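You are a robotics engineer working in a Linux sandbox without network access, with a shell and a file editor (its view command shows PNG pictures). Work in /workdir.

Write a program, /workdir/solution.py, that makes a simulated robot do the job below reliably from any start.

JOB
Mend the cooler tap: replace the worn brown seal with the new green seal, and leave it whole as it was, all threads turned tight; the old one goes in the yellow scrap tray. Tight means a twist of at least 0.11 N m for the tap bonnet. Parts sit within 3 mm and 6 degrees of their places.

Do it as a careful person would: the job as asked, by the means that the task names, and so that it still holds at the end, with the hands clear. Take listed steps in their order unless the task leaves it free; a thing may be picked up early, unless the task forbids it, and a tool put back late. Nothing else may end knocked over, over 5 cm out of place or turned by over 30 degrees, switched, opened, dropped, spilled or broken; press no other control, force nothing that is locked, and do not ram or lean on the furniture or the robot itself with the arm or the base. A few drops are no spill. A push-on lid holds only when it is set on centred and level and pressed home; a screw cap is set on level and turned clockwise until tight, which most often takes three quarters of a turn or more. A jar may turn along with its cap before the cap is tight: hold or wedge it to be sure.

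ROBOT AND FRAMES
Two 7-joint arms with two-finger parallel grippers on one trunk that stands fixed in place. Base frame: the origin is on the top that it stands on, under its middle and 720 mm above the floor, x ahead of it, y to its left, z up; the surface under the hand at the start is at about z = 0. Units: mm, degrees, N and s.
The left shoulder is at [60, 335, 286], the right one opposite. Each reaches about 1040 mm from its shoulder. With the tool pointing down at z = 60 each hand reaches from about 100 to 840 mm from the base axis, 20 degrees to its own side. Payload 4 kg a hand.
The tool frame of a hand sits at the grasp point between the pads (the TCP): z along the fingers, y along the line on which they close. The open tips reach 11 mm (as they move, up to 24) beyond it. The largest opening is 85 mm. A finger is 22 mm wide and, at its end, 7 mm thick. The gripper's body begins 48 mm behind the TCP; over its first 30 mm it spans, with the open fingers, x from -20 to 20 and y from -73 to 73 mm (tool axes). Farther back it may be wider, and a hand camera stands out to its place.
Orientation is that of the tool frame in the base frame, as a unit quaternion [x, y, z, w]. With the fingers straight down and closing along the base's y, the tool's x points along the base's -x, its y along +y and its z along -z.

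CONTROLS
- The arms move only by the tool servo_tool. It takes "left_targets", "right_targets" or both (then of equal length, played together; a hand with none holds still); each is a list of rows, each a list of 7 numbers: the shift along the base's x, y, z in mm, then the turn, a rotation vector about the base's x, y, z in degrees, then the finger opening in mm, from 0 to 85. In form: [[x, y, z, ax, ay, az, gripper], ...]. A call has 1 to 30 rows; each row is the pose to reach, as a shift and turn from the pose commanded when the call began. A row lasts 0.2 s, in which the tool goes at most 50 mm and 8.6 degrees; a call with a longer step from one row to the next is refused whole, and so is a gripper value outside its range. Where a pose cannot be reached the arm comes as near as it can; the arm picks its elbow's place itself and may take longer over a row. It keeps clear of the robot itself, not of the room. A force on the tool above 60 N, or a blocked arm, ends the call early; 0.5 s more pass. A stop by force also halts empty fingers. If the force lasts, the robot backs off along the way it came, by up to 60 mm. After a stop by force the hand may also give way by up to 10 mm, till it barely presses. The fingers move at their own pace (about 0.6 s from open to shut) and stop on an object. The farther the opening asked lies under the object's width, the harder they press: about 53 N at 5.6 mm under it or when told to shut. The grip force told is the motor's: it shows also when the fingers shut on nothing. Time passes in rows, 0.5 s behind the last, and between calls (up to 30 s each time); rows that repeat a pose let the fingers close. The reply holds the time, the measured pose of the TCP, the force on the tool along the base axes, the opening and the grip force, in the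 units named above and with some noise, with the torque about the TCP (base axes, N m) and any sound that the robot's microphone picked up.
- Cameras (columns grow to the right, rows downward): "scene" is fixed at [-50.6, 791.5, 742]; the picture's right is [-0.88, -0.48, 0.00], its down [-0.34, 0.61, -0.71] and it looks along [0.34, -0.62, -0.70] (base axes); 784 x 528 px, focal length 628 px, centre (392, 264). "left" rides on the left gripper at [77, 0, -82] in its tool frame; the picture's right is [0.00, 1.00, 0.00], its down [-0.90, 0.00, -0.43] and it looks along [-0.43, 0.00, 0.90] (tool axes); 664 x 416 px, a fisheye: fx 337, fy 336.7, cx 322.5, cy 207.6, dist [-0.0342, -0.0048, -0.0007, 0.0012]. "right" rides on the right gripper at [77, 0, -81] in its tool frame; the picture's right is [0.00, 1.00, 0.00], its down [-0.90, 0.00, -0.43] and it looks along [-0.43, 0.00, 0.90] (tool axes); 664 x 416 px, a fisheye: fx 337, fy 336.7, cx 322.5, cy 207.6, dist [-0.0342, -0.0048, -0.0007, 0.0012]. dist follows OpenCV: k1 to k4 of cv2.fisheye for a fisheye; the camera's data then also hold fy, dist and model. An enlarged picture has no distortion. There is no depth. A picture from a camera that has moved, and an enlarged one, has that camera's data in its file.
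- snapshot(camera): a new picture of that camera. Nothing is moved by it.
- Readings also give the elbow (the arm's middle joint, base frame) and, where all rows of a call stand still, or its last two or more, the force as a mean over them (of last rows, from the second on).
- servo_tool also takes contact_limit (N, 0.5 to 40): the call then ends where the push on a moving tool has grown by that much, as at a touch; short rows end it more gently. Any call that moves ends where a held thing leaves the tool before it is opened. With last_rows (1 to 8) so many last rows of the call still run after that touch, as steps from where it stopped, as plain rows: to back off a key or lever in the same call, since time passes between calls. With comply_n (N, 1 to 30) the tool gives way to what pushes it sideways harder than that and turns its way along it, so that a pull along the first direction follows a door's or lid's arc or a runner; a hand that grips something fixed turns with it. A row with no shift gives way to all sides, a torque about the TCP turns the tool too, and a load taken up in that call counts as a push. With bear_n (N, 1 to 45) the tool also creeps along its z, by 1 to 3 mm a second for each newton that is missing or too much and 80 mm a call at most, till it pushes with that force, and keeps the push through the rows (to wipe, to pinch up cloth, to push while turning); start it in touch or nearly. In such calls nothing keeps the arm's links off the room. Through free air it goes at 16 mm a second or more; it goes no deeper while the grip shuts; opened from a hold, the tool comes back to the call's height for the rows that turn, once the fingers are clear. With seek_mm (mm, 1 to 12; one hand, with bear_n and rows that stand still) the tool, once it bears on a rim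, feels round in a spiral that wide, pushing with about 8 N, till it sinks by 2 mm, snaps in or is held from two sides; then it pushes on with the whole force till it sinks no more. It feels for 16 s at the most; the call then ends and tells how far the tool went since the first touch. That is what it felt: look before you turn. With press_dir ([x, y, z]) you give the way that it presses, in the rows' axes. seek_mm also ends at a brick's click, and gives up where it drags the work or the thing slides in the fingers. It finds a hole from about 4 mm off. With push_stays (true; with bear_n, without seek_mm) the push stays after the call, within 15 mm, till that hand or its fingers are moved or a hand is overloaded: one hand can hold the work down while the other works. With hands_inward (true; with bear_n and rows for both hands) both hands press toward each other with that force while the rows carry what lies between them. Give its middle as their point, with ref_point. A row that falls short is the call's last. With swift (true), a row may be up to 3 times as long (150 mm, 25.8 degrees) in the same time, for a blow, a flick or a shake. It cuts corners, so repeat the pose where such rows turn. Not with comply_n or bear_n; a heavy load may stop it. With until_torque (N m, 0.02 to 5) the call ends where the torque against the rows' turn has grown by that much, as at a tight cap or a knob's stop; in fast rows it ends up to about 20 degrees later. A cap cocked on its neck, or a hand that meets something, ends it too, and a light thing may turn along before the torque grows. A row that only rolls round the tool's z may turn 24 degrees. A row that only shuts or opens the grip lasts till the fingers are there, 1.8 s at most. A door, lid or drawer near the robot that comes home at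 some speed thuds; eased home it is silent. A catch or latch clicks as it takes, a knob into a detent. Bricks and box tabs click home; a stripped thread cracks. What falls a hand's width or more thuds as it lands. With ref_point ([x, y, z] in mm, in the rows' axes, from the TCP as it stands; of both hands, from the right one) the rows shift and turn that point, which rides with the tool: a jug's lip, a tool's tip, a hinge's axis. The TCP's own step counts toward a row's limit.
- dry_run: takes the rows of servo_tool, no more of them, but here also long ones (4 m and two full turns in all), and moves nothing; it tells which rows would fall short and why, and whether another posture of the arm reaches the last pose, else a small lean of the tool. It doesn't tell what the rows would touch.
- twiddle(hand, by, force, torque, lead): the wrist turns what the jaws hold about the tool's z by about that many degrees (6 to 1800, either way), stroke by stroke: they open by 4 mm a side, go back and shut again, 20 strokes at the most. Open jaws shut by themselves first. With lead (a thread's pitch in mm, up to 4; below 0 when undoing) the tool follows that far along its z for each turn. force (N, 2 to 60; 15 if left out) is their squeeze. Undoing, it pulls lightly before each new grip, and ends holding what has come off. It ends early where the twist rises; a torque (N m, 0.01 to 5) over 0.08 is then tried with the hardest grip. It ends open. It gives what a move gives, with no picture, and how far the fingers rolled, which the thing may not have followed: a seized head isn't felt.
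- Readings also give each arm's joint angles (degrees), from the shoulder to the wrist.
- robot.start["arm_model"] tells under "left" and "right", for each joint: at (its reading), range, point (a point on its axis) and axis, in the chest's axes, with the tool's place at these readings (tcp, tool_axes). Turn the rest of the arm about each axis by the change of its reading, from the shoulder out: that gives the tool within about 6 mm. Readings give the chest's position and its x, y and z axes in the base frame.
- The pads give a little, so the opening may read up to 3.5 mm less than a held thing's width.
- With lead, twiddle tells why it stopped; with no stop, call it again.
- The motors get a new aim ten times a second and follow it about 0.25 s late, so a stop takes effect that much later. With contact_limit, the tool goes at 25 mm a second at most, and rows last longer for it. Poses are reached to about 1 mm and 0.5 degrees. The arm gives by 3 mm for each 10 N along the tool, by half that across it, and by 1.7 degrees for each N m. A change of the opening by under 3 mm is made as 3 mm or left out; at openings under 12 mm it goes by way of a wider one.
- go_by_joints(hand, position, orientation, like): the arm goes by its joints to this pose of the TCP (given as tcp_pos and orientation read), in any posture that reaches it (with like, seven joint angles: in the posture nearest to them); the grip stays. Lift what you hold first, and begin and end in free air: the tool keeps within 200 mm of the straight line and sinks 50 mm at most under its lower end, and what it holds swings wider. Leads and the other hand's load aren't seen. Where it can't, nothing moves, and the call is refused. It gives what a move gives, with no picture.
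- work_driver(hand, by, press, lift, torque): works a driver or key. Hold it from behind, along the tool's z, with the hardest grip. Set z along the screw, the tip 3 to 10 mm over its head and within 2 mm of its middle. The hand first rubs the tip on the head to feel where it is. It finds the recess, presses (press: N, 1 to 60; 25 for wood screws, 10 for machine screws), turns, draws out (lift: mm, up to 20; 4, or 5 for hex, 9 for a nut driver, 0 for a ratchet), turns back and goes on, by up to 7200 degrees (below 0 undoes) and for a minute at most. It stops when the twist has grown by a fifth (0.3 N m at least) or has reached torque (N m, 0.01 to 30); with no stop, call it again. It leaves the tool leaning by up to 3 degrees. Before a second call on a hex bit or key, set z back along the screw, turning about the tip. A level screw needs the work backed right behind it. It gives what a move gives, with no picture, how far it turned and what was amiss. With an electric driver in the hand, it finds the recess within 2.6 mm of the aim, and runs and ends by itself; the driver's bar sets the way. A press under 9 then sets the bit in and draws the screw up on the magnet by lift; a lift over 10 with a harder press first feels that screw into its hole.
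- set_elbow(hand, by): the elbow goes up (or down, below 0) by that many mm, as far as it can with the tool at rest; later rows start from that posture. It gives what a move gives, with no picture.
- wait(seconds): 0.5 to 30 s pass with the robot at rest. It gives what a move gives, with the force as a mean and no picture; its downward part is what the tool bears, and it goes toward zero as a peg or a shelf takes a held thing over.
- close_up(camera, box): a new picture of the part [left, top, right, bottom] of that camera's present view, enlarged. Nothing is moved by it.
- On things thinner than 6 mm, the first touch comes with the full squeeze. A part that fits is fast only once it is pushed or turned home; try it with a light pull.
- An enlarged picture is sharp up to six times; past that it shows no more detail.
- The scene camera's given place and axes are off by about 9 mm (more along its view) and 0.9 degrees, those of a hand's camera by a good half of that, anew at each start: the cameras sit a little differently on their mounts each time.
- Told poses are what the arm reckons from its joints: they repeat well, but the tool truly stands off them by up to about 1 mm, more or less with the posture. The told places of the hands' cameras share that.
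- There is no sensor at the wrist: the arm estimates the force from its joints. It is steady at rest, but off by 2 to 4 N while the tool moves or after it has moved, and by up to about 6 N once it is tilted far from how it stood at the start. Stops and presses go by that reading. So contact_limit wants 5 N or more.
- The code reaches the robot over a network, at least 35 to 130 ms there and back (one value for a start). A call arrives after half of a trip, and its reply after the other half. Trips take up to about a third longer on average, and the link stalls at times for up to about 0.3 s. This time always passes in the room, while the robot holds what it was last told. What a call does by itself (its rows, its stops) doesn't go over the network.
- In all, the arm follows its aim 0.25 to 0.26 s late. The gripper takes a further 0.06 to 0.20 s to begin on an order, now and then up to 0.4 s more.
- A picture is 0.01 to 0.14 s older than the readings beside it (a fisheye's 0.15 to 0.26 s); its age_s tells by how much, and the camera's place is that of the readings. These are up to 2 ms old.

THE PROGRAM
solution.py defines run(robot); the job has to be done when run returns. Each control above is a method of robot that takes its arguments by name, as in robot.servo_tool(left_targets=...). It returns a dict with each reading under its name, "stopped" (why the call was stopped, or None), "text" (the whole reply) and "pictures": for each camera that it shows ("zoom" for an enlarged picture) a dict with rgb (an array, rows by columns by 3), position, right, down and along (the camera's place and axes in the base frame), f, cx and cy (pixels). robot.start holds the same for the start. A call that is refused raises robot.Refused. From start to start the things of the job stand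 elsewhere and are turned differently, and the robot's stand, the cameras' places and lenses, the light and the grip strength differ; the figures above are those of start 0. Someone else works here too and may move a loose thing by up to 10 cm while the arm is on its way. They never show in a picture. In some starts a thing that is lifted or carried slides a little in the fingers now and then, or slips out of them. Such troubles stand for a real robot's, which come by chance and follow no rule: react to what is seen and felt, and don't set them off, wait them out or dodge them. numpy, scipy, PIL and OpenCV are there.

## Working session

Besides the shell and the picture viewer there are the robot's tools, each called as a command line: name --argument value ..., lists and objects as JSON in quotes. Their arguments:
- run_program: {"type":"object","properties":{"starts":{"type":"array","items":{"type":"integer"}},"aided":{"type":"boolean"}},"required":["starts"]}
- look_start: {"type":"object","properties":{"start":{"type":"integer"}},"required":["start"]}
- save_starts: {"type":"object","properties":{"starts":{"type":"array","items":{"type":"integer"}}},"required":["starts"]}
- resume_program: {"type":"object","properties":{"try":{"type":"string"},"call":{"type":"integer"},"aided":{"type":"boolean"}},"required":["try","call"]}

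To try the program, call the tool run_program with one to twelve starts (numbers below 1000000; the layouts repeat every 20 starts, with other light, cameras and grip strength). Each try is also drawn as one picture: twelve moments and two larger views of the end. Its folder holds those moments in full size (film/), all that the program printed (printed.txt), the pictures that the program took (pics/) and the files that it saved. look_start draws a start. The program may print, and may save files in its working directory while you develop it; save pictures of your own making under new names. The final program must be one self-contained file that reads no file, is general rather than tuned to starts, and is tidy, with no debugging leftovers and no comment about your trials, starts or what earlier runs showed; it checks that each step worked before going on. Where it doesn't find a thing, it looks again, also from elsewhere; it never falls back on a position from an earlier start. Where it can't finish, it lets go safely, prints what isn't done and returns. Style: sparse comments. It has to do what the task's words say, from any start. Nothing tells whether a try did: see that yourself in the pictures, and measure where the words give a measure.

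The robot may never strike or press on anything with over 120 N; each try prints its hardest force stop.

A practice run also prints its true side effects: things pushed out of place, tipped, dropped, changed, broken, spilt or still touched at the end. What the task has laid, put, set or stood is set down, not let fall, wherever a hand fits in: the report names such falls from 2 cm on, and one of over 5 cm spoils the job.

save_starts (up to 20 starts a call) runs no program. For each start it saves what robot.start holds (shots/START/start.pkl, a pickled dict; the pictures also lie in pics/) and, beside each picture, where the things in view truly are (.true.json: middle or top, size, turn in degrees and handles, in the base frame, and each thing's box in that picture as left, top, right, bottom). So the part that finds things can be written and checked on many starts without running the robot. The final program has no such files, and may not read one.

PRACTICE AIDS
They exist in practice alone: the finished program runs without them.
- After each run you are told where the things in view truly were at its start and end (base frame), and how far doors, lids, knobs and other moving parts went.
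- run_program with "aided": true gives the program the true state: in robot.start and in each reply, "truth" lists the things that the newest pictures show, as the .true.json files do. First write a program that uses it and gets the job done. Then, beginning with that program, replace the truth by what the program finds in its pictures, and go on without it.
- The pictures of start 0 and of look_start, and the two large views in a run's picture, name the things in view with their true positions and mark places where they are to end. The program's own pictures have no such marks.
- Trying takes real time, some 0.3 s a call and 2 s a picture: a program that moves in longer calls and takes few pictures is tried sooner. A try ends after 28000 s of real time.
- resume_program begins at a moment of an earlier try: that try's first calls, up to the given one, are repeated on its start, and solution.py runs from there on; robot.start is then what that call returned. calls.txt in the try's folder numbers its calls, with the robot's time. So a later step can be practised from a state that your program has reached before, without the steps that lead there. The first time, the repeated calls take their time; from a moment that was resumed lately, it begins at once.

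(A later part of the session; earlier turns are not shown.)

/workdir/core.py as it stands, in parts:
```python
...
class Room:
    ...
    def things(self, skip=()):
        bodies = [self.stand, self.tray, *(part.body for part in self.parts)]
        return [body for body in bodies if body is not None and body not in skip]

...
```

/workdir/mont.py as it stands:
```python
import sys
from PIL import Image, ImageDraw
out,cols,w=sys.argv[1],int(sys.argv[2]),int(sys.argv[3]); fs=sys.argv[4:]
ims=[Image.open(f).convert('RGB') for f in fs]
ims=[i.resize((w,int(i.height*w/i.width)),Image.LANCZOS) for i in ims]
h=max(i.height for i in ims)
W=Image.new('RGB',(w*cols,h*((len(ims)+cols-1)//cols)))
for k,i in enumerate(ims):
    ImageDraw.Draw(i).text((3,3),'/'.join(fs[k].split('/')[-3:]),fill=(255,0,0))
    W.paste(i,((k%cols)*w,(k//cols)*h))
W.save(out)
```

```bash
cd /workdir && cat src/dev.py src/exp1.py build.py ed.py sh.sh; cat ex/sim.py ex/t7.py; cat summ.py
```

```text
# ---- development only: logging against the truth
import pickle, time, traceback, sys
np.set_printoptions(suppress=True, precision=1, linewidth=200)
NAMES = {'paddle': 'blue tap paddle', 'bonnet': 'tap bonnet', 'spring': 'tap spring', 'worn seal': 'worn brown seal', 'new seal': 'new green seal'}
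class D: t = 0; T = {}; log = []; job = None; rel = None; held = None; calls = 0; tag = ''
def say(*a): print(f'[{D.t:5.0f} #{D.calls}]', *a)
class Spy:
    def __init__(s, r): s.r = r; s.start = r.start; s.Refused = r.Refused; s.note(r.start)
    def note(s, r):
        D.t = r.get('time', D.t); j = D.job
        held = NAMES[j.held.part.name] if j and j.held else None
        if held != D.held: D.rel = None; D.washeld = D.held; D.held = held
        for t in r.get('truth', []):
            if 'centre' not in t or t['name'] == 'thing': continue
            o = D.T.get(t['name']); D.T[t['name']] = t
            if t['name'] == held:
                h = j.arm.name
                if h + '_tcp_pos' not in r: continue
                R = Rotation.from_quat(r[h + '_orientation']).as_matrix()
                rel = np.r_[(np.array(t['centre']) - r[h + '_tcp_pos']) @ R, t['tilt'] if abs(j.held.righted - j.held.pose.tilt) < 5 else 0]
                if D.rel is None: D.rel = rel
                elif np.abs(rel - D.rel).max() > 2.1: say('SLID', held, D.rel, rel, 'at', r[h + '_tcp_pos']); D.rel = rel
            elif o and np.abs(np.array(o['centre']) - t['centre']).max() > 12: say('MOVED', t['name'], o['centre'], t['centre'], 'tilt', t['tilt'], 'yaw', t['yaw'])
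    def __getattr__(s, k):
        def f(**a):
            try: r = getattr(s.r, k)(**a)
            except s.Refused as e: say('REFUSED', k, e); raise
            D.calls += 1
            if k == 'dry_run':
                for q in r:
                    if 'fall short' in q: say('dry', str(r[q])[:200])
                return r
            s.note(r)
            if k in ('servo_tool', 'go_by_joints') and (r['stopped'] or r.get('heard') or 'out of reach' in r['text'] or k == 'go_by_joints'):
                h = a.get('hand') or ('left' if 'left_targets' in a else 'right')
                say(k, {q: v for q, v in a.items() if q in ('contact_limit', 'until_torque', 'seek_mm')}, h, r[h + '_tcp_pos'], 'F', r[h + '_ft_force'], 'Tz', r[h + '_torque'][2], 'w', r[h + '_grip_width'], np.round(r[h + '_joint angles']).astype(int), (r['stopped'] or '')[:110].replace('the force on the tool changed by as much as was asked', 'TOUCH').split('; the')[0], r.get('heard', ''), 'OOR' * ('out of reach' in r['text']))
            return r
        return f
_fit = fit
def fit(views, guesses, reach, slides=LEVEL, spins=(), others=()):
    t = time.process_time(); body, score = _fit(views, guesses, reach, slides, spins, others)
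    shape = [k for k, v in globals().items() if v is body.shape][0]; fr = sys._getframe(1)
    part = fr.f_locals.get('part'); name = NAMES[part.name] if part else {'TRAY': 'yellow scrap tray'}.get(shape, 'tap bonnet')
    tr = D.T.get(name) if shape != 'RIM' else D.T.get('worn brown seal'); hull = body.shape.hull; c = body.world((hull.min(0) + hull.max(0)) / 2 if shape not in ('HEAD', 'STEM') else [0, 0, 69 if shape == 'HEAD' else 30.5])
    say('fit', fr.f_code.co_name, shape, 'p', body.p, 'yaw', round(heading(body.R[:, 0]), 1), 'up', round(body.R[2, 2], 2), 'score', round(score, 2), f"err {c - tr['centre']} {tr['yaw']} {tr['tilt']}" if tr else '', 'cpu', round(time.process_time() - t, 1), 'log', len(D.log))
    v = views[0]
    D.log.append(dict(fn=fr.f_code.co_name, name=name, shape=shape, jpg=cv2.imencode('.png', (v.rgb - 3).astype(np.uint8))[1], cam=dict(p=v.p, R=v.R, focal=v.focal, centre=v.centre, dist=v.dist, grey=v.grey), hand=(v.hand.p, v.hand.R, float(D.job.arm.read('grip_width'))), guess=[(g.p, g.R) for g in guesses], args=(reach, slides, spins), others=[([k for k, w in globals().items() if w is o.shape][0], o.p.copy(), o.R) for o in others], body=(body.p.copy(), body.R), score=score, truth=tr))
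    return body, score
_cal = calibrate
def calibrate(views, centre):
    m = _cal(views, centre); say('calibrate', centre, len(views), None if m is None else np.round(m, 2).tolist(), views[0].grey); return m
def _trace(cls, n):
    f = getattr(cls, n)
    def g(s, *a, **k):
        r = f(s, *a, **k); say(n, [getattr(x, 'name', '') for x in a], '->', r.p if isinstance(r, Pose) else r, s.arm.pose.p, round(s.arm.roll(s.arm.pose)), round(s.arm.pose.tilt)); return r
    setattr(cls, n, g)
for _n in ('pick', 'set_down', 'twist', 'strokes', 'search', 'insert'): _trace(Job, _n)
_bare = Job.is_bare
def _is_bare(s, spot):
    r = _bare(s, spot)
    if not r: say('NOT BARE', spot)
    return r
Job.is_bare = _is_bare
def run(robot):
    t = time.time(); spy = Spy(robot); D.job = Job(spy)
    try: D.job.run()
    except Exception: traceback.print_exc(file=sys.stdout)
    pickle.dump(D.log, open('log.pkl', 'wb')); say('END real', round(time.time() - t)); print(' ' * 3000)
def run(robot):
    spy = Spy(robot); j = D.job = Job(spy)
    j.survey(); j.remove(j.paddle)
    arm, part = j.arm, j.bonnet
    arm.opening = part.opening
    j.over_tap(part); j.measure_axis(BONNET, part.seat, [j.old_seal.body])
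    first, last = j.strokes()
    pose = arm.rolled(part.body.world((part.grip + part.depth) * UP), 0)
    arm.go(pose.at(HOVER_Z)); arm.opening = 54; arm.go(pose, step=10)
    def yaw():
        spy.snapshot(camera=arm.name); t = D.T['tap bonnet']; return t['yaw'], t['centre'][2]
    def roll(by, n=6):
        arm.play([(0, 0, 0, 0, 0, by * min(k, n) / n) for k in range(1, n + 5)])
        return float(arm.read('torque')[2])
    def probe(r, opening):
        j.roll_to(np.clip(r, first + 25, last))
        t0 = roll(-6, 3); w = arm.grip(opening); tg = roll(0, 1); gf = arm.read('grasp_force')
        t1 = roll(-5, 5); f1 = arm.read('ft_force'); p1 = arm.pose.p; t1b = roll(-5, 5); arm.grip(54); t2 = roll(0, 1); t3 = roll(-4, 2)
        say(f'probe roll {r} open {opening} w {w} gf {gf}: free {t0} grip {tg} turn {t1} {t1b} open {t2} free {t3}', f1, p1 - arm.pose.p, yaw())
    say('yaw', yaw())
    for r in (-70, 0, 50, 110):
        probe(r, 36.5)
    for r in (-70, 0, 50, 110):
        probe(r, 0)
    for k in range(2):
        j.roll_to(first); arm.grip(0); arm.nudge(PITCH * (last - first) / 360, last - first, swing=20); arm.grip(54)
    say('loose', yaw())
    for r in (-70, 0, 50, 110):
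        probe(r, 36.5)
    for r in (-70, 0, 50, 110):
        probe(r, 0)
    for k in range(3):
        j.roll_to(last); arm.grip(36.5); s = arm.nudge(-PITCH * (last - first) / 360 * (k < 2), first - last, swing=10); t = arm.read('torque')[2]; arm.grip(54)
        say('stroke', s, t, yaw())
    for r in (0, 50):
        probe(r, 0)
    j.leave_tap(); say('END'); print(' ' * 3000)
import glob,sys
parts=[open(f).read().strip('\n') for f in sorted(glob.glob('/workdir/src/[0-9]*.py'))]
open('/workdir/core.py','w').write('\n\n\n'.join(parts)+'\n')
if len(sys.argv)>1:
    extra=[] if sys.argv[1]=='final' else [open(f'/workdir/src/{n}.py').read() for n in sys.argv[1:]]
    open('/workdir/solution.py','w').write('\n\n\n'.join(parts+extra)+'\n')
def sub(f,*pairs):
    f='/workdir/src/'+f; s=open(f).read()
    for a,b in zip(pairs[::2],pairs[1::2]):
        assert s.count(a)==1,(s.count(a),a[:80])
        s=s.replace(a,b)
    open(f,'w').write(s)
def func(f,name,new):
    """replace a def (method or function) by name"""
    import re
    f='/workdir/src/'+f; s=open(f).read()
    m=list(re.finditer(r'^( *)def '+name+r'\(',s,re.M)); assert len(m)==1,(name,len(m)); m=m[0]
    e=re.compile(r'\n+(?= {0,%d}[^ \n])'%len(m.group(1))).search(s,m.end())
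    end=e.start() if e else len(s.rstrip('\n'))
    if new: s=s[:m.start()]+new.strip('\n')+s[end:]
    else: s=s[:m.start()]+s[e.end():]
    open(f,'w').write(s)
#!/bin/bash
# sh.sh RUN : short story of each start
for d in /workdir/runs/$1_*; do echo "== $(basename $d) $(grep -c '^done' $d/printed.txt) done; $(grep END $d/printed.txt)"; grep -E "SLID|MOVED|trying again|Stopped|Traceback|Error|REFUSED|NOT BARE|OOR|dry|could not|blocked" $d/printed.txt | cut -c1-${2:-200} | head -${3:-8}; done
"""offline kinematic harness: planning only"""
import sys,pickle,json,glob,time,copy,io,contextlib; sys.path.insert(0,'/workdir')
import core
from core import *
np.set_printoptions(suppress=True,precision=1,linewidth=200)
class Refused(Exception): pass
class Fake:
    Refused=Refused
    def __init__(s,n):
        s.start=pickle.load(open(f'/workdir/shots/{n}/start.pkl','rb')); s.r={k:v for k,v in s.start.items() if k not in('pictures','arm_model')}; s.r['stopped']=None; s.r['text']=''
        s.T={}
        for f in glob.glob(f'/workdir/shots/{n}/pics/*.true.json'):
            d=json.load(open(f)); d=d if isinstance(d,list) else d.get('things',d)
            for t in d:
                if 'centre' in t: s.T[t['name']]=t
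        for h in('left','right'): s.r[h+'_joint angles']=[0]*7
        s.rows=0
    def servo_tool(s,**a):
        h='left' if 'left_targets' in a else 'right'; rows=np.array(a[h+'_targets']); r=rows[-1]; s.rows+=len(rows)+3
        assert len(rows)<=30
        s.r=dict(s.r); s.r[h+'_tcp_pos']=list(np.array(s.r[h+'_tcp_pos'])+r[:3])
        s.r[h+'_orientation']=(Rotation.from_rotvec(r[3:6],degrees=True)*Rotation.from_quat(s.r[h+'_orientation'])).as_quat()
        s.r[h+'_grip_width']=r[6] if r[6] else s.width
        return s.r
    def go_by_joints(s,hand,position,orientation,like):
        s.r=dict(s.r); s.r[hand+'_tcp_pos']=position; s.r[hand+'_orientation']=orientation; return s.r
    def dry_run(s,**a): return {}
    def wait(s,**a): return s.r
Arm.snapshot=lambda s:'view'
class Sim(Job):
    def __init__(s,n):
        super().__init__(Fake(n)); s.n=n; s.moves=[]; s.true={}
    def scene(s): return View(s.robot.start['pictures']['scene'])
    def calibrate(s,arm):
        arm.mount=np.zeros(6)
        for spot in s.room.spots(arm)[:1]: s.see(spot,200)
    def see(s,point,r):
        room=s.room; tap=np.array(s.robot.T['tap bonnet']['centre'])*[1,1,0]; R=turn((s.robot.T['blue tap paddle']['yaw']-90)*UP); L=(room.cells-tap)@R
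        ok=(apart(room.cells,point)<r)&(np.abs(L[...,1])<430)&(L[...,0]<350)&(L[...,0]>-450)
        for b in room.things()+[Body(COLUMN,a.base) for a in s.arms]+[Body(MAST,at_height(s.arms[0].chest,0))]: ok&=b.distance(room.cells+3*UP)>8
        for b in room.leaflet: ok&=(b.distance(room.cells+3*UP)>0)&~b.hides(room.cells,at_height(point,300))
        room.bare|=ok
    def find_tap(s,rough,views):
        T=s.robot.T; p=np.array(T['tap bonnet']['centre'])*[1,1,0]; R=turn((T['blue tap paddle']['yaw']-90)*UP)
        assert s.look_over(rough,(210,250))
        s.adopt_tap(Body(HEAD,p,R),rough,views)
        t=T['new green seal']; s.new_seal.body=Body(SEAL,at_height(t['centre'],0))
        t=T.get('yellow scrap tray') or dict(centre=[183,-132],yaw=67); s.true_tray=Body(TRAY,at_height(t['centre'],0),turn(t['yaw']*UP))
        s.see(p,250)
    def find_tray(s):
        if not s.look_over(s.true_tray.p,(190,250)): raise GiveUp('tray unseen')
        s.room.tray=s.true_tray
    def recognise(s,part,wide,point,reach): return s.true.get(part) or part.body
    def search(s,part):
        part.body=s.true[part]; s.look_over(part.body.p,(220,280)); s.see(part.body.p,200)
    def is_bare(s,spot): return True
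    def lower(s,pose,beyond): s.arm.go(pose); return 0
    def close_on(s,part,pose,*a,**k):
        s.arm.go(pose); s.robot.width=getattr(pose,'width',None) or part.width; s.arm.grip(0); s.true.pop(part,None); s.moves.append(('pick',part.name,s.arm.name,pose.p.round(),round(s.arm.roll(pose)),round(pose.tilt)))
    def let_go(s,body,on_tap=False):
        part=s.held.part
        if not on_tap: body=max((part.resting(R,body.world(part.middle),s.room.floor(body.p)) for R in part.attitudes()),key=lambda b:np.trace(b.R.T@body.R) if part.shape is PADDLE else b.R[:,2]@body.R[:,2])
        s.moves.append(('put',body.p.round(),round(body.R[2,2],1),round(s.arm.pose.tilt))); super().let_go(body,on_tap); s.true[part]=body
    def measure_axis(s,*a,**k): return True
    def on_axis(s,part): return s.seated(part)
    def unscrew(s): s.strokes(); s.take_off(s.bonnet)
    def screw_on(s): s.install(s.bonnet)
    def press_paddle(s): s.install(s.paddle)
    def attempt(s,step): return step()
def nominal(n):
    j=Sim(n); t=time.time(); out=io.StringIO()
    with contextlib.redirect_stdout(out):
        try: j.run()
        except Trouble as e: print('Stopped TROUBLE',e)
    return n,j.worker.name,[l for l in out.getvalue().split('\n') if l.startswith('Stopped')],j.moves,round(time.time()-t)
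if __name__=='__main__':
    from multiprocessing import Pool
    for n,w,stop,moves,t in Pool(8).imap(nominal,[int(a) for a in sys.argv[1:]] or range(20)):
        print(n,w,stop or 'ok',f'{t}s',len(moves),[(m[1][:2].astype(int).tolist(),m[3]) for m in moves if m[0]=='put' and m[1][2]<30][:9],[m[2][0]+str(m[-1]) for m in moves if m[0]=='pick' and (m[-1] or m[2]!=w)][:6])
from sim import *
j=Sim(7); j.survey()
for p in j.parts: p.on_tap=False; p.body=None
j.paddle.body=Body(PADDLE,[280,-200,0],turn(180*UP)); j.bonnet.body=Body(BONNET,[60,-141,0]); j.room.tray=j.true_tray
j.spring.body=j.seated(j.spring); j.new_seal.body=j.seated(j.new_seal)
j.arm.go(j.arm.rolled(np.array([237.8,-348.5,150]),1))
arm=j.arm
for cost,pose in j.room.ranked(arm,j.grasps(j.bonnet,[0]),60,[j.bonnet.body]): print(round(cost,1),round(arm.roll(pose)))
pl=j.plans(j.bonnet,[arm],[0],None); print(len(pl))
arm.opening=60
for a,p in pl[:6]: print(j.room.travel(a,p.backed(100),then=[p]))
start=arm.pose; goal=pl[0][1].backed(100)
for route in ([start.at(150),goal.at(150)],[start.at(250),goal.at(250)]):
    poses=[start]+arm.between([start]+route[int(route[0].p[2]<151):]+[goal],15,8)
    c=j.room.cost(arm,poses,60,leaving=True)
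    for p,k in zip(poses,c):
        balls=hand_balls(60); pts=p.p+balls[:,:3]@p.R.T
        print(p.p,round(arm.roll(p)),round(k,1),round(arm.strain(p),1),[round((b.distance(pts)-balls[:,3]).min()) for b in j.room.things()+j.room.furniture(arm)])
import json,pickle,glob
for s in range(20):
    d={}
    for c in ['scene','left','right']:
        for t in json.load(open(f'shots/{s}/pics/000_{c}.true.json'))['things']:
            d.setdefault(t['name'],dict(t,cams=''))['cams']+=c[0]
    st=pickle.load(open(f'shots/{s}/start.pkl','rb'))
    print(s,st['left_tcp_pos'],st['right_tcp_pos'],st['pictures']['scene']['position'],st['chest position'])
    for k,t in d.items():
        if k in('thing','yellow scrap tray inside'):continue
        print('   ',k,t.get('centre'),t['size'],t['yaw'],t.get('foot_top_z'),t['cams'])
print(st.keys()); print(st['text']); print(st['arm_model'])
```

View /workdir/start0/pics/000_scene.png

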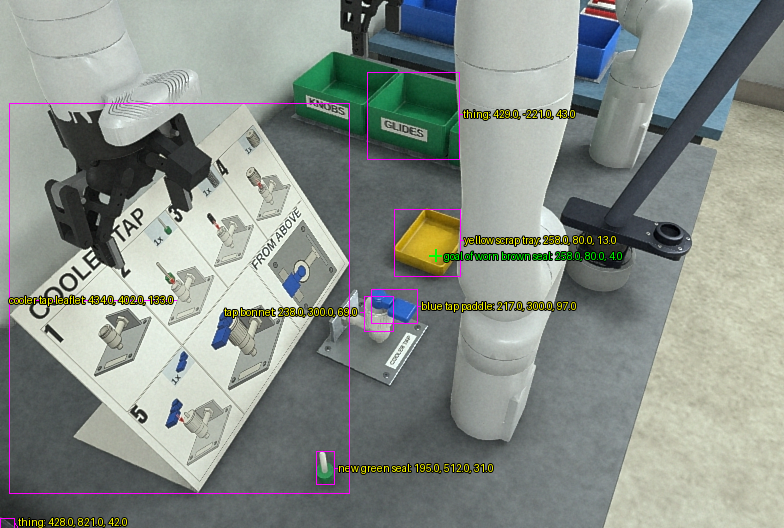

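```bash
cd /workdir && ls runs | tail -30; ls runs/014_start15; cat runs/014_start15/printed.txt | head -60; python3 -c "
import pickle
s=pickle.load(open('shots/0/start.pkl','rb'))
import pprint
pprint.pprint(s['arm_model'])
print(s.keys())
"
```

```text
010_start19
010_start5
010_start7
010_start9
011_start13
011_start2
012_start1
012_start13
012_start2
012_start5
013_start0
013_start1
013_start10
013_start2
013_start5
013_start7
014_start0
014_start10
014_start14
014_start15
014_start19
014_start3
014_start4
014_start5
014_start6
014_start7
014_start8
014_start9
015_start9
016_start9
calls.txt
film
film.png
log.pkl
pics
printed.txt
solution.py
[   12 #4] go_by_joints {} left [464.3, 601.6, 656.2] F [0.4, -1.1, -0.3] Tz 0.09 w 85.1 [-33   4   1  50   0  85   0]   
[   15 #5] go_by_joints {} left [435.7, 581.1, 1082.1] F [0.6, -3.6, 1.7] Tz 0.42 w 85.1 [-31   2   4  25  -1  45   0]   
[   22 #6] go_by_joints {} right [333.7, -10.2, 430.1] F [1.8, 0.5, -0.4] Tz -0.06 w 85.1 [50 15  1 66  0 99  0]   
[   48 #30] calibrate [420. -20.   0.] 6 [4.79, 1.78, 0.64, -0.28, 0.56, 0.14] [130.3 129.  124.5]
[   55 #35] fit find_tap HEAD p [288.2 300.3   0. ] yaw -179.8 up 1.0 score 0.53 err [0.2 0.3 0. ] -90.0 0 cpu 1.1 log 0
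done: find the tap
[   64 #43] fit measure_axis HEAD p [288.6 300.    0. ] yaw -179.4 up 1.0 score 0.47 err [0.6 0.  0. ] -90.0 0 cpu 0.3 log 1
[   72 #48] servo_tool {} right [289.4, 299.8, 162.4] F [2.2, -0.6, 1.3] Tz -0.23 w 20.0 [ 73  58  11  39  -9  84 -66]  pop 
[   74 #50] SLID blue tap paddle [-21.5   0.   16.5   0. ] [-23.7   3.6 132.   90. ] at [360.9, 172.9, 147.0]
[   74 #50] servo_tool {} right [360.9, 172.9, 147.0] F [1.0, -1.0, -0.7] Tz 0.03 w 0.0 [ 66  45  15  69 -11  67 -62] stopped in row 5 (right hand): the held thing left the tool  
a part slipped out of the fingers; trying again
[   81 #58] fit recognise PADDLE p [359.2 183.1  14.6] yaw 178.4 up 0.0 score 0.52 err [ 1.2  0.2 -0.4] 179.0 90 cpu 1.0 log 2
[   81 #58] search ['paddle'] -> None [361.2 173.  219.5] -59 0
done: pull the paddle
[   88 #64] fit measure_axis BONNET p [289.5 299.9  52.3] yaw -179.4 up 1.0 score 0.39 err [ 1.5 -0.1  0.4] -90.0 0 cpu 0.1 log 3
[   88 #64] strokes [] -> (-120.0, 120.0) [288.6 300.1 149.6] 5 0
[  144 #84] servo_tool {'contact_limit': 7} right [287.2, 299.7, 91.1] F [-0.3, -1.3, -0.9] Tz -0.25 w 38.1 [ 56  68 -48  45  44  80 102] stopped in row 3 (right hand): TOUCH  
[  173 #99] servo_tool {'contact_limit': 7} right [459.4, 1.0, 30.7] F [1.9, -1.4, 2.4] Tz -0.16 w 38.1 [ 43  47   6  91  -6  43 100] stopped in row 9 (right hand): TOUCH  
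[  175 #101] set_down [''] -> True [459.2   1.5 130.8] 95 0
done: unscrew the bonnet
[  185 #109] fit measure_axis RIM p [288.8 299.6   0. ] yaw -179.4 up 1.0 score 0.34 err [ 0.8 -0.4 -7. ] -90.0 0 cpu 0.1 log 4
[  205 #123] servo_tool {'contact_limit': 7} right [180.5, 101.5, 34.0] F [1.4, -0.7, 1.0] Tz -0.21 w 14.1 [ 86  41  17 106 -19  36  18] stopped in row 8 (right hand): TOUCH  
[  208 #125] set_down [''] -> True [180.3 101.8 134.1] 1 0
done: take the spring out
[  215 #133] fit measure_axis RIM p [289.1 299.7   0. ] yaw -179.4 up 1.0 score 0.32 err [ 1.1 -0.3 -7. ] -90.0 0 cpu 0.2 log 5
[  230 #143] fit find_tray TRAY p [308.5  77.5   0. ] yaw 88.8 up 1.0 score 0.62 err [ 0.5  0.5 -0.5] -91.0 0 cpu 2.0 log 6
[  237 #147] servo_tool {'contact_limit': 7} right [309.0, 77.3, 59.0] F [1.4, 0.4, 1.6] Tz -0.04 w 5.6 [ 72  41  21 100 -20  43  19] stopped in row 8 (right hand): TOUCH  
[  240 #149] set_down [''] -> True [308.2  77.5 159.4] 1 0
[  243 #153] fit find_tray TRAY p [309.   78.1   0. ] yaw 90.4 up 1.0 score 0.64 err [ 1.   1.1 -0.5] -91.0 0 cpu 1.9 log 7
[  243 #154] fit recognise SEAL p [309.8  77.6   4. ] yaw -5.2 up 1.0 score 0.55 err [ 0.8 -0.4 -0.5] -107.0 0 cpu 0.8 log 8
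done: scrap the worn seal
[  254 #161] fit recognise SEAL p [172.8 205.9   0. ] yaw 2.0 up 1.0 score 0.6 err [ 0.8 -0.1 -0.5] 148.0 0 cpu 0.8 log 9
[  257 #165] fit recognise SEAL p [173. 206.   0.] yaw -3.0 up 1.0 score 0.56 err [ 1.   0.  -0.5] 148.0 0 cpu 0.7 log 10
[  270 #172] pick ['new seal', '', ''] -> True [173.7 205.9 154.5] -78 0
[  288 #183] servo_tool {'contact_limit': 7} right [289.6, 299.6, 94.1] F [1.5, -1.1, 0.6] Tz -0.11 w 5.6 [70 62  2 44 -2 76  6] stopped in row 17 (right hand): TOUCH  
[  288 #183] insert ['new seal'] -> [289.6 299.4  94. ] [289.6 299.6  94.1] 5 -1
[  293 #189] fit on_axis STEM p [289.4 299.6  40.3] yaw -179.4 up 1.0 score 0.55 err [ 0.4 -0.4 -0.2] -137.0 0 cpu 0.3 log 11
done: put the new seal in
[  299 #195] fit recognise SPRING p [180.9 100.5   0. ] yaw -3.2 up 1.0 score 0.64 err [ 0.9  0.5 -0. ] -81.0 0 cpu 0.4 log 12
[  302 #199] fit recognise SPRING p [181.1 100.4   0. ] yaw -3.6 up 1.0 score 0.63 err [ 1.1  0.4 -0. ] -81.0 0 cpu 0.4 log 13
[  313 #206] pick ['spring', '', ''] -> True [180.6 100.1 134.5] 1 0
[  328 #214] servo_tool {'contact_limit': 7} right [290.2, 300.8, 91.0] F [2.4, -0.8, 0.7] Tz -0.12 w 14.1 [70 61  2 45 -2 74  6] stopped in row 24 (right hand): TOUCH  
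[  328 #214] insert ['spring'] -> [289.5 300.4  91.5] [290.2 300.8  91. ] 5 0
[  337 #224] fit on_axis SPRING p [290.3 299.3  56.5] yaw -179.4 up 1.0 score 0.55 err [ 0.3 -0.7 -1.5] -81.0 0 cpu 0.3 log 14
done: put the spring in
[  343 #230] fit recognise BONNET p [460.6   0.5   0. ] yaw -0.0 up 1.0 score 0.54 err [ 0.6 -0.5  0.1] -27.0 0 cpu 0.6 log 15
[  346 #234] fit recognise BONNET p [460.5   0.7   0. ] yaw -6.0 up 1.0 score 0.45 err [ 0.5 -0.3  0.1] -27.0 0 cpu 0.7 log 16
[  358 #241] pick ['bonnet', '', ''] -> True [460.2  -0.1 130.1] 6 0
[  373 #249] servo_tool {'contact_limit': 7} right [288.4, 300.8, 91.0] F [1.7, -0.6, 1.4] Tz -0.28 w 38.1 [70 61  0 45  0 74  5] stopped in row 23 (right hand): TOUCH  
[  373 #249] insert ['bonnet', ''] -> [289.2 300.1  91.4] [288.4 300.8  91. ] 5 0
[  374 #250] strokes [] -> (-120.0, 120.0) [289.6 300.   91.3] 5 0
[  443 #275] servo_tool {'until_torque': 0.35} right [288.3, 300.0, 82.5] F [1.8, -0.4, 0.1] Tz -0.27 w 38.4 [ 58  67 -41  45  38  78 -41] stopped in row 16 (right hand): the torque grew by the amount asked  
[  455 #284] twist [] -> 0.34 [289.6 299.2  82.4] -30 0
[  466 #294] fit on_axis BONNET p [288.6 300.2  53.1] yaw -179.4 up 1.0 score 0.38 err [0.6 0.2 1.2] 2.0 0 cpu 0.3 log 17
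the bonnet withstands 0.34 N m
done: screw the bonnet tight
[  466 #294] pick ['paddle', '', '', ''] -> False [289.5 299.6 149.3] 5 0
Stopped: the paddle lies where no hand can take it. Not done: press the paddle on.
[  472 #297] END real 757
                                                                                                                                                                                                                                                                                                                                                                                                                                                                                                                                                                                                                                                                                                                                                                                                                                                                                                                                                                                                                                                                                                                                                                                                                                                                                                                                                                                                                                                                                                                                                                                                                                                                                                                                                                                                                                                                                                                                                                                                                                                                                                                                                                                                                                             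                                                                                                                                                                                                                                                                                                                                                                                                                                                                                                                                                                                                                                                                                                                                                                                                                                                                           
{'left': {'at': [0.89, 7.08, 34.57, 95.85, -4.07, 78.38, -145.68],
          'axis': [[0.0, 0.0, -1.0],
                   [0.0156, 0.9999, 0.0],
                   [0.1232, -0.0019, 0.9924],
                   [-0.5501, 0.8322, 0.0699],
                   [0.8091, 0.5519, -0.202],
                   [-0.5634, 0.8262, 0.0004],
                   [-0.0007, 0.0, -1.0]],
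          'point': [[60.0, 330.0, -128.3],
                    [60.1, 335.4, 0.0],
                    [86.1, 341.3, 208.8],
                    [115.5, 335.6, 417.1],
                    [287.7, 445.4, 374.6],
                    [373.5, 503.7, 353.2],
                    [373.5, 503.5, 185.7]],
          'range': [[-175.0, 175.0],
                    [-126.0, 126.0],
                    [-175.0, 175.0],
                    [2.0, 145.0],
                    [-175.0, 175.0],
                    [-117.0, 117.0],
                    [-175.0, 175.0]],
          'slides': [False, False, False, False, False, False, False],
          'tcp': [373.4, 503.5, 43.7],
          'tool_axes': [[-1.0, 0.0005, 0.0007],
                        [0.0005, 1.0, 0.0],
                        [-0.0007, 0.0, -1.0]]},
 'right': {'at': [51.79, 25.76, 1.43, 67.89, -0.62, 86.28, 129.49],
           'axis': [[0.0, 0.0, 1.0],
                    [-0.7858, 0.6185, 0.0],
                    [-0.2688, -0.3415, -0.9006],
                    [-0.7717, 0.6359, -0.0108],
                    [-0.6352, -0.7697, 0.0636],
                    [-0.7713, 0.6365, 0.0],
                    [-0.0008, -0.0009, 1.0]],
           'point': [[60.0, -330.0, -128.3],
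                     [64.2, -333.3, 0.0],
                     [125.8, -265.4, 189.5],
                     [177.4, -189.5, 378.9],
                     [304.9, -25.0, 365.6],
                     [372.1, 56.6, 358.8],
                     [372.1, 56.9, 191.4]],
           'range': [[-175.0, 175.0],
                     [-126.0, 126.0],
                     [-175.0, 175.0],
                     [2.0, 145.0],
                     [-175.0, 175.0],
                     [-117.0, 117.0],
                     [-175.0, 175.0]],
           'slides': [False, False, False, False, False, False, False],
           'tcp': [372.2, 57.0, 49.3],
           'tool_axes': [[-1.0, 0.0007, -0.0008],
                         [0.0007, 1.0, 0.0009],
                         [0.0008, 0.0009, -1.0]]}}
dict_keys(['stopped', 'text', 'time', 'left_tcp_pos', 'left_orientation', 'left_ft_force', 'left_torque', 'left_grip_width', 'left_grasp_force', 'left_joint angles', 'left_elbow', 'right_tcp_pos', 'right_orientation', 'right_ft_force', 'right_torque', 'right_grip_width', 'right_grasp_force', 'right_joint angles', 'right_elbow', 'chest position', 'chest axes', 'pictures', 'arm_model'])
```

```bash
cd /workdir && cp -r src src_014 && python3 - <<'E'
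import json,glob,numpy as np
# things (bins) in the tap frame
for s in range(20):
    T={};things=[]
    for f in glob.glob(f'shots/{s}/pics/*.true.json'):
        for t in json.load(open(f))['things']:
            if t['name']=='thing': things.append(t)
            elif 'centre' in t: T[t['name']]=t
    tap=np.array(T['tap bonnet']['centre'][:2]); a=np.radians(T['blue tap paddle']['yaw']-90); R=np.array([[np.cos(a),-np.sin(a)],[np.sin(a),np.cos(a)]])
    L=lambda t:((np.array((t.get('centre') or t.get('top'))[:2])-tap)@R).round().astype(int).tolist()
    print(s,tap,round(np.degrees(a)),sorted({(tuple(L(t)),tuple(t['size'])) for t in things})[:5],'bases',[((np.array(b)-tap)@R).round().astype(int).tolist() for b in([60,335],[60,-335])])
E
```

```text
0 [238. 300.] -180 [((-191, 521), (169.0, 159.0, 79.0)), ((-190, -521), (169.0, 162.0, 78.0))] bases [[178, -35], [178, 635]]
1 [188.   0.] -180 [((-191, 521), (169.0, 159.0, 79.0))] bases [[128, -335], [128, 335]]
2 [350. -62.] -90 [] bases [[-397, -290], [273, -290]]
3 [350. -62.] -90 [] bases [[-397, -290], [273, -290]]
4 [238. 300.] -180 [((-368, -522), (169.0, 161.0, 79.0)), ((-191, 521), (169.0, 159.0, 79.0)), ((-190, -521), (169.0, 162.0, 78.0))] bases [[178, -35], [178, 635]]
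5 [288. 300.] -180 [((-191, 521), (169.0, 159.0, 79.0))] bases [[228, -35], [228, 635]]
6 [288. 300.] -180 [((-191, 521), (169.0, 159.0, 79.0)), ((-190, -521), (169.0, 162.0, 78.0))] bases [[228, -35], [228, 635]]
7 [ 238. -350.] -180 [((-368, -522), (169.0, 161.0, 79.0)), ((-190, -521), (169.0, 162.0, 78.0))] bases [[178, -685], [178, -15]]
8 [288. 300.] -180 [((-191, 521), (169.0, 159.0, 79.0))] bases [[228, -35], [228, 635]]
9 [188.   0.] -180 [((-191, 521), (169.0, 159.0, 79.0))] bases [[128, -335], [128, 335]]
10 [ 288. -200.] -180 [((-367, 519), (169.0, 160.0, 80.0)), ((-191, 521), (169.0, 159.0, 79.0))] bases [[228, -535], [228, 135]]
11 [350. -62.] -90 [] bases [[-397, -290], [273, -290]]
12 [350. -62.] -90 [((-191, 521), (169.0, 159.0, 79.0))] bases [[-397, -290], [273, -290]]
13 [350. -62.] -90 [] bases [[-397, -290], [273, -290]]
14 [238. 300.] -180 [((-367, 519), (169.0, 160.0, 80.0)), ((-191, 521), (169.0, 159.0, 79.0)), ((-190, -521), (169.0, 162.0, 78.0))] bases [[178, -35], [178, 635]]
15 [288. 300.] -180 [((-367, 519), (169.0, 160.0, 80.0)), ((-191, 521), (169.0, 159.0, 79.0))] bases [[228, -35], [228, 635]]
16 [350. -62.] -90 [] bases [[-397, -290], [273, -290]]
17 [188.   0.] -180 [((-191, 521), (169.0, 159.0, 79.0))] bases [[128, -335], [128, 335]]
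18 [350. -62.] -90 [] bases [[-397, -290], [273, -290]]
19 [288. 300.] -180 [((-191, 521), (169.0, 159.0, 79.0))] bases [[228, -35], [228, 635]]
```

```bash
cd /workdir && python3 mont.py m0.png 3 520 shots/1/pics/000_scene.png shots/2/pics/000_scene.png shots/5/pics/000_scene.png shots/7/pics/000_scene.png shots/10/pics/000_scene.png shots/9/pics/000_scene.png
```

```text
(no output)
```

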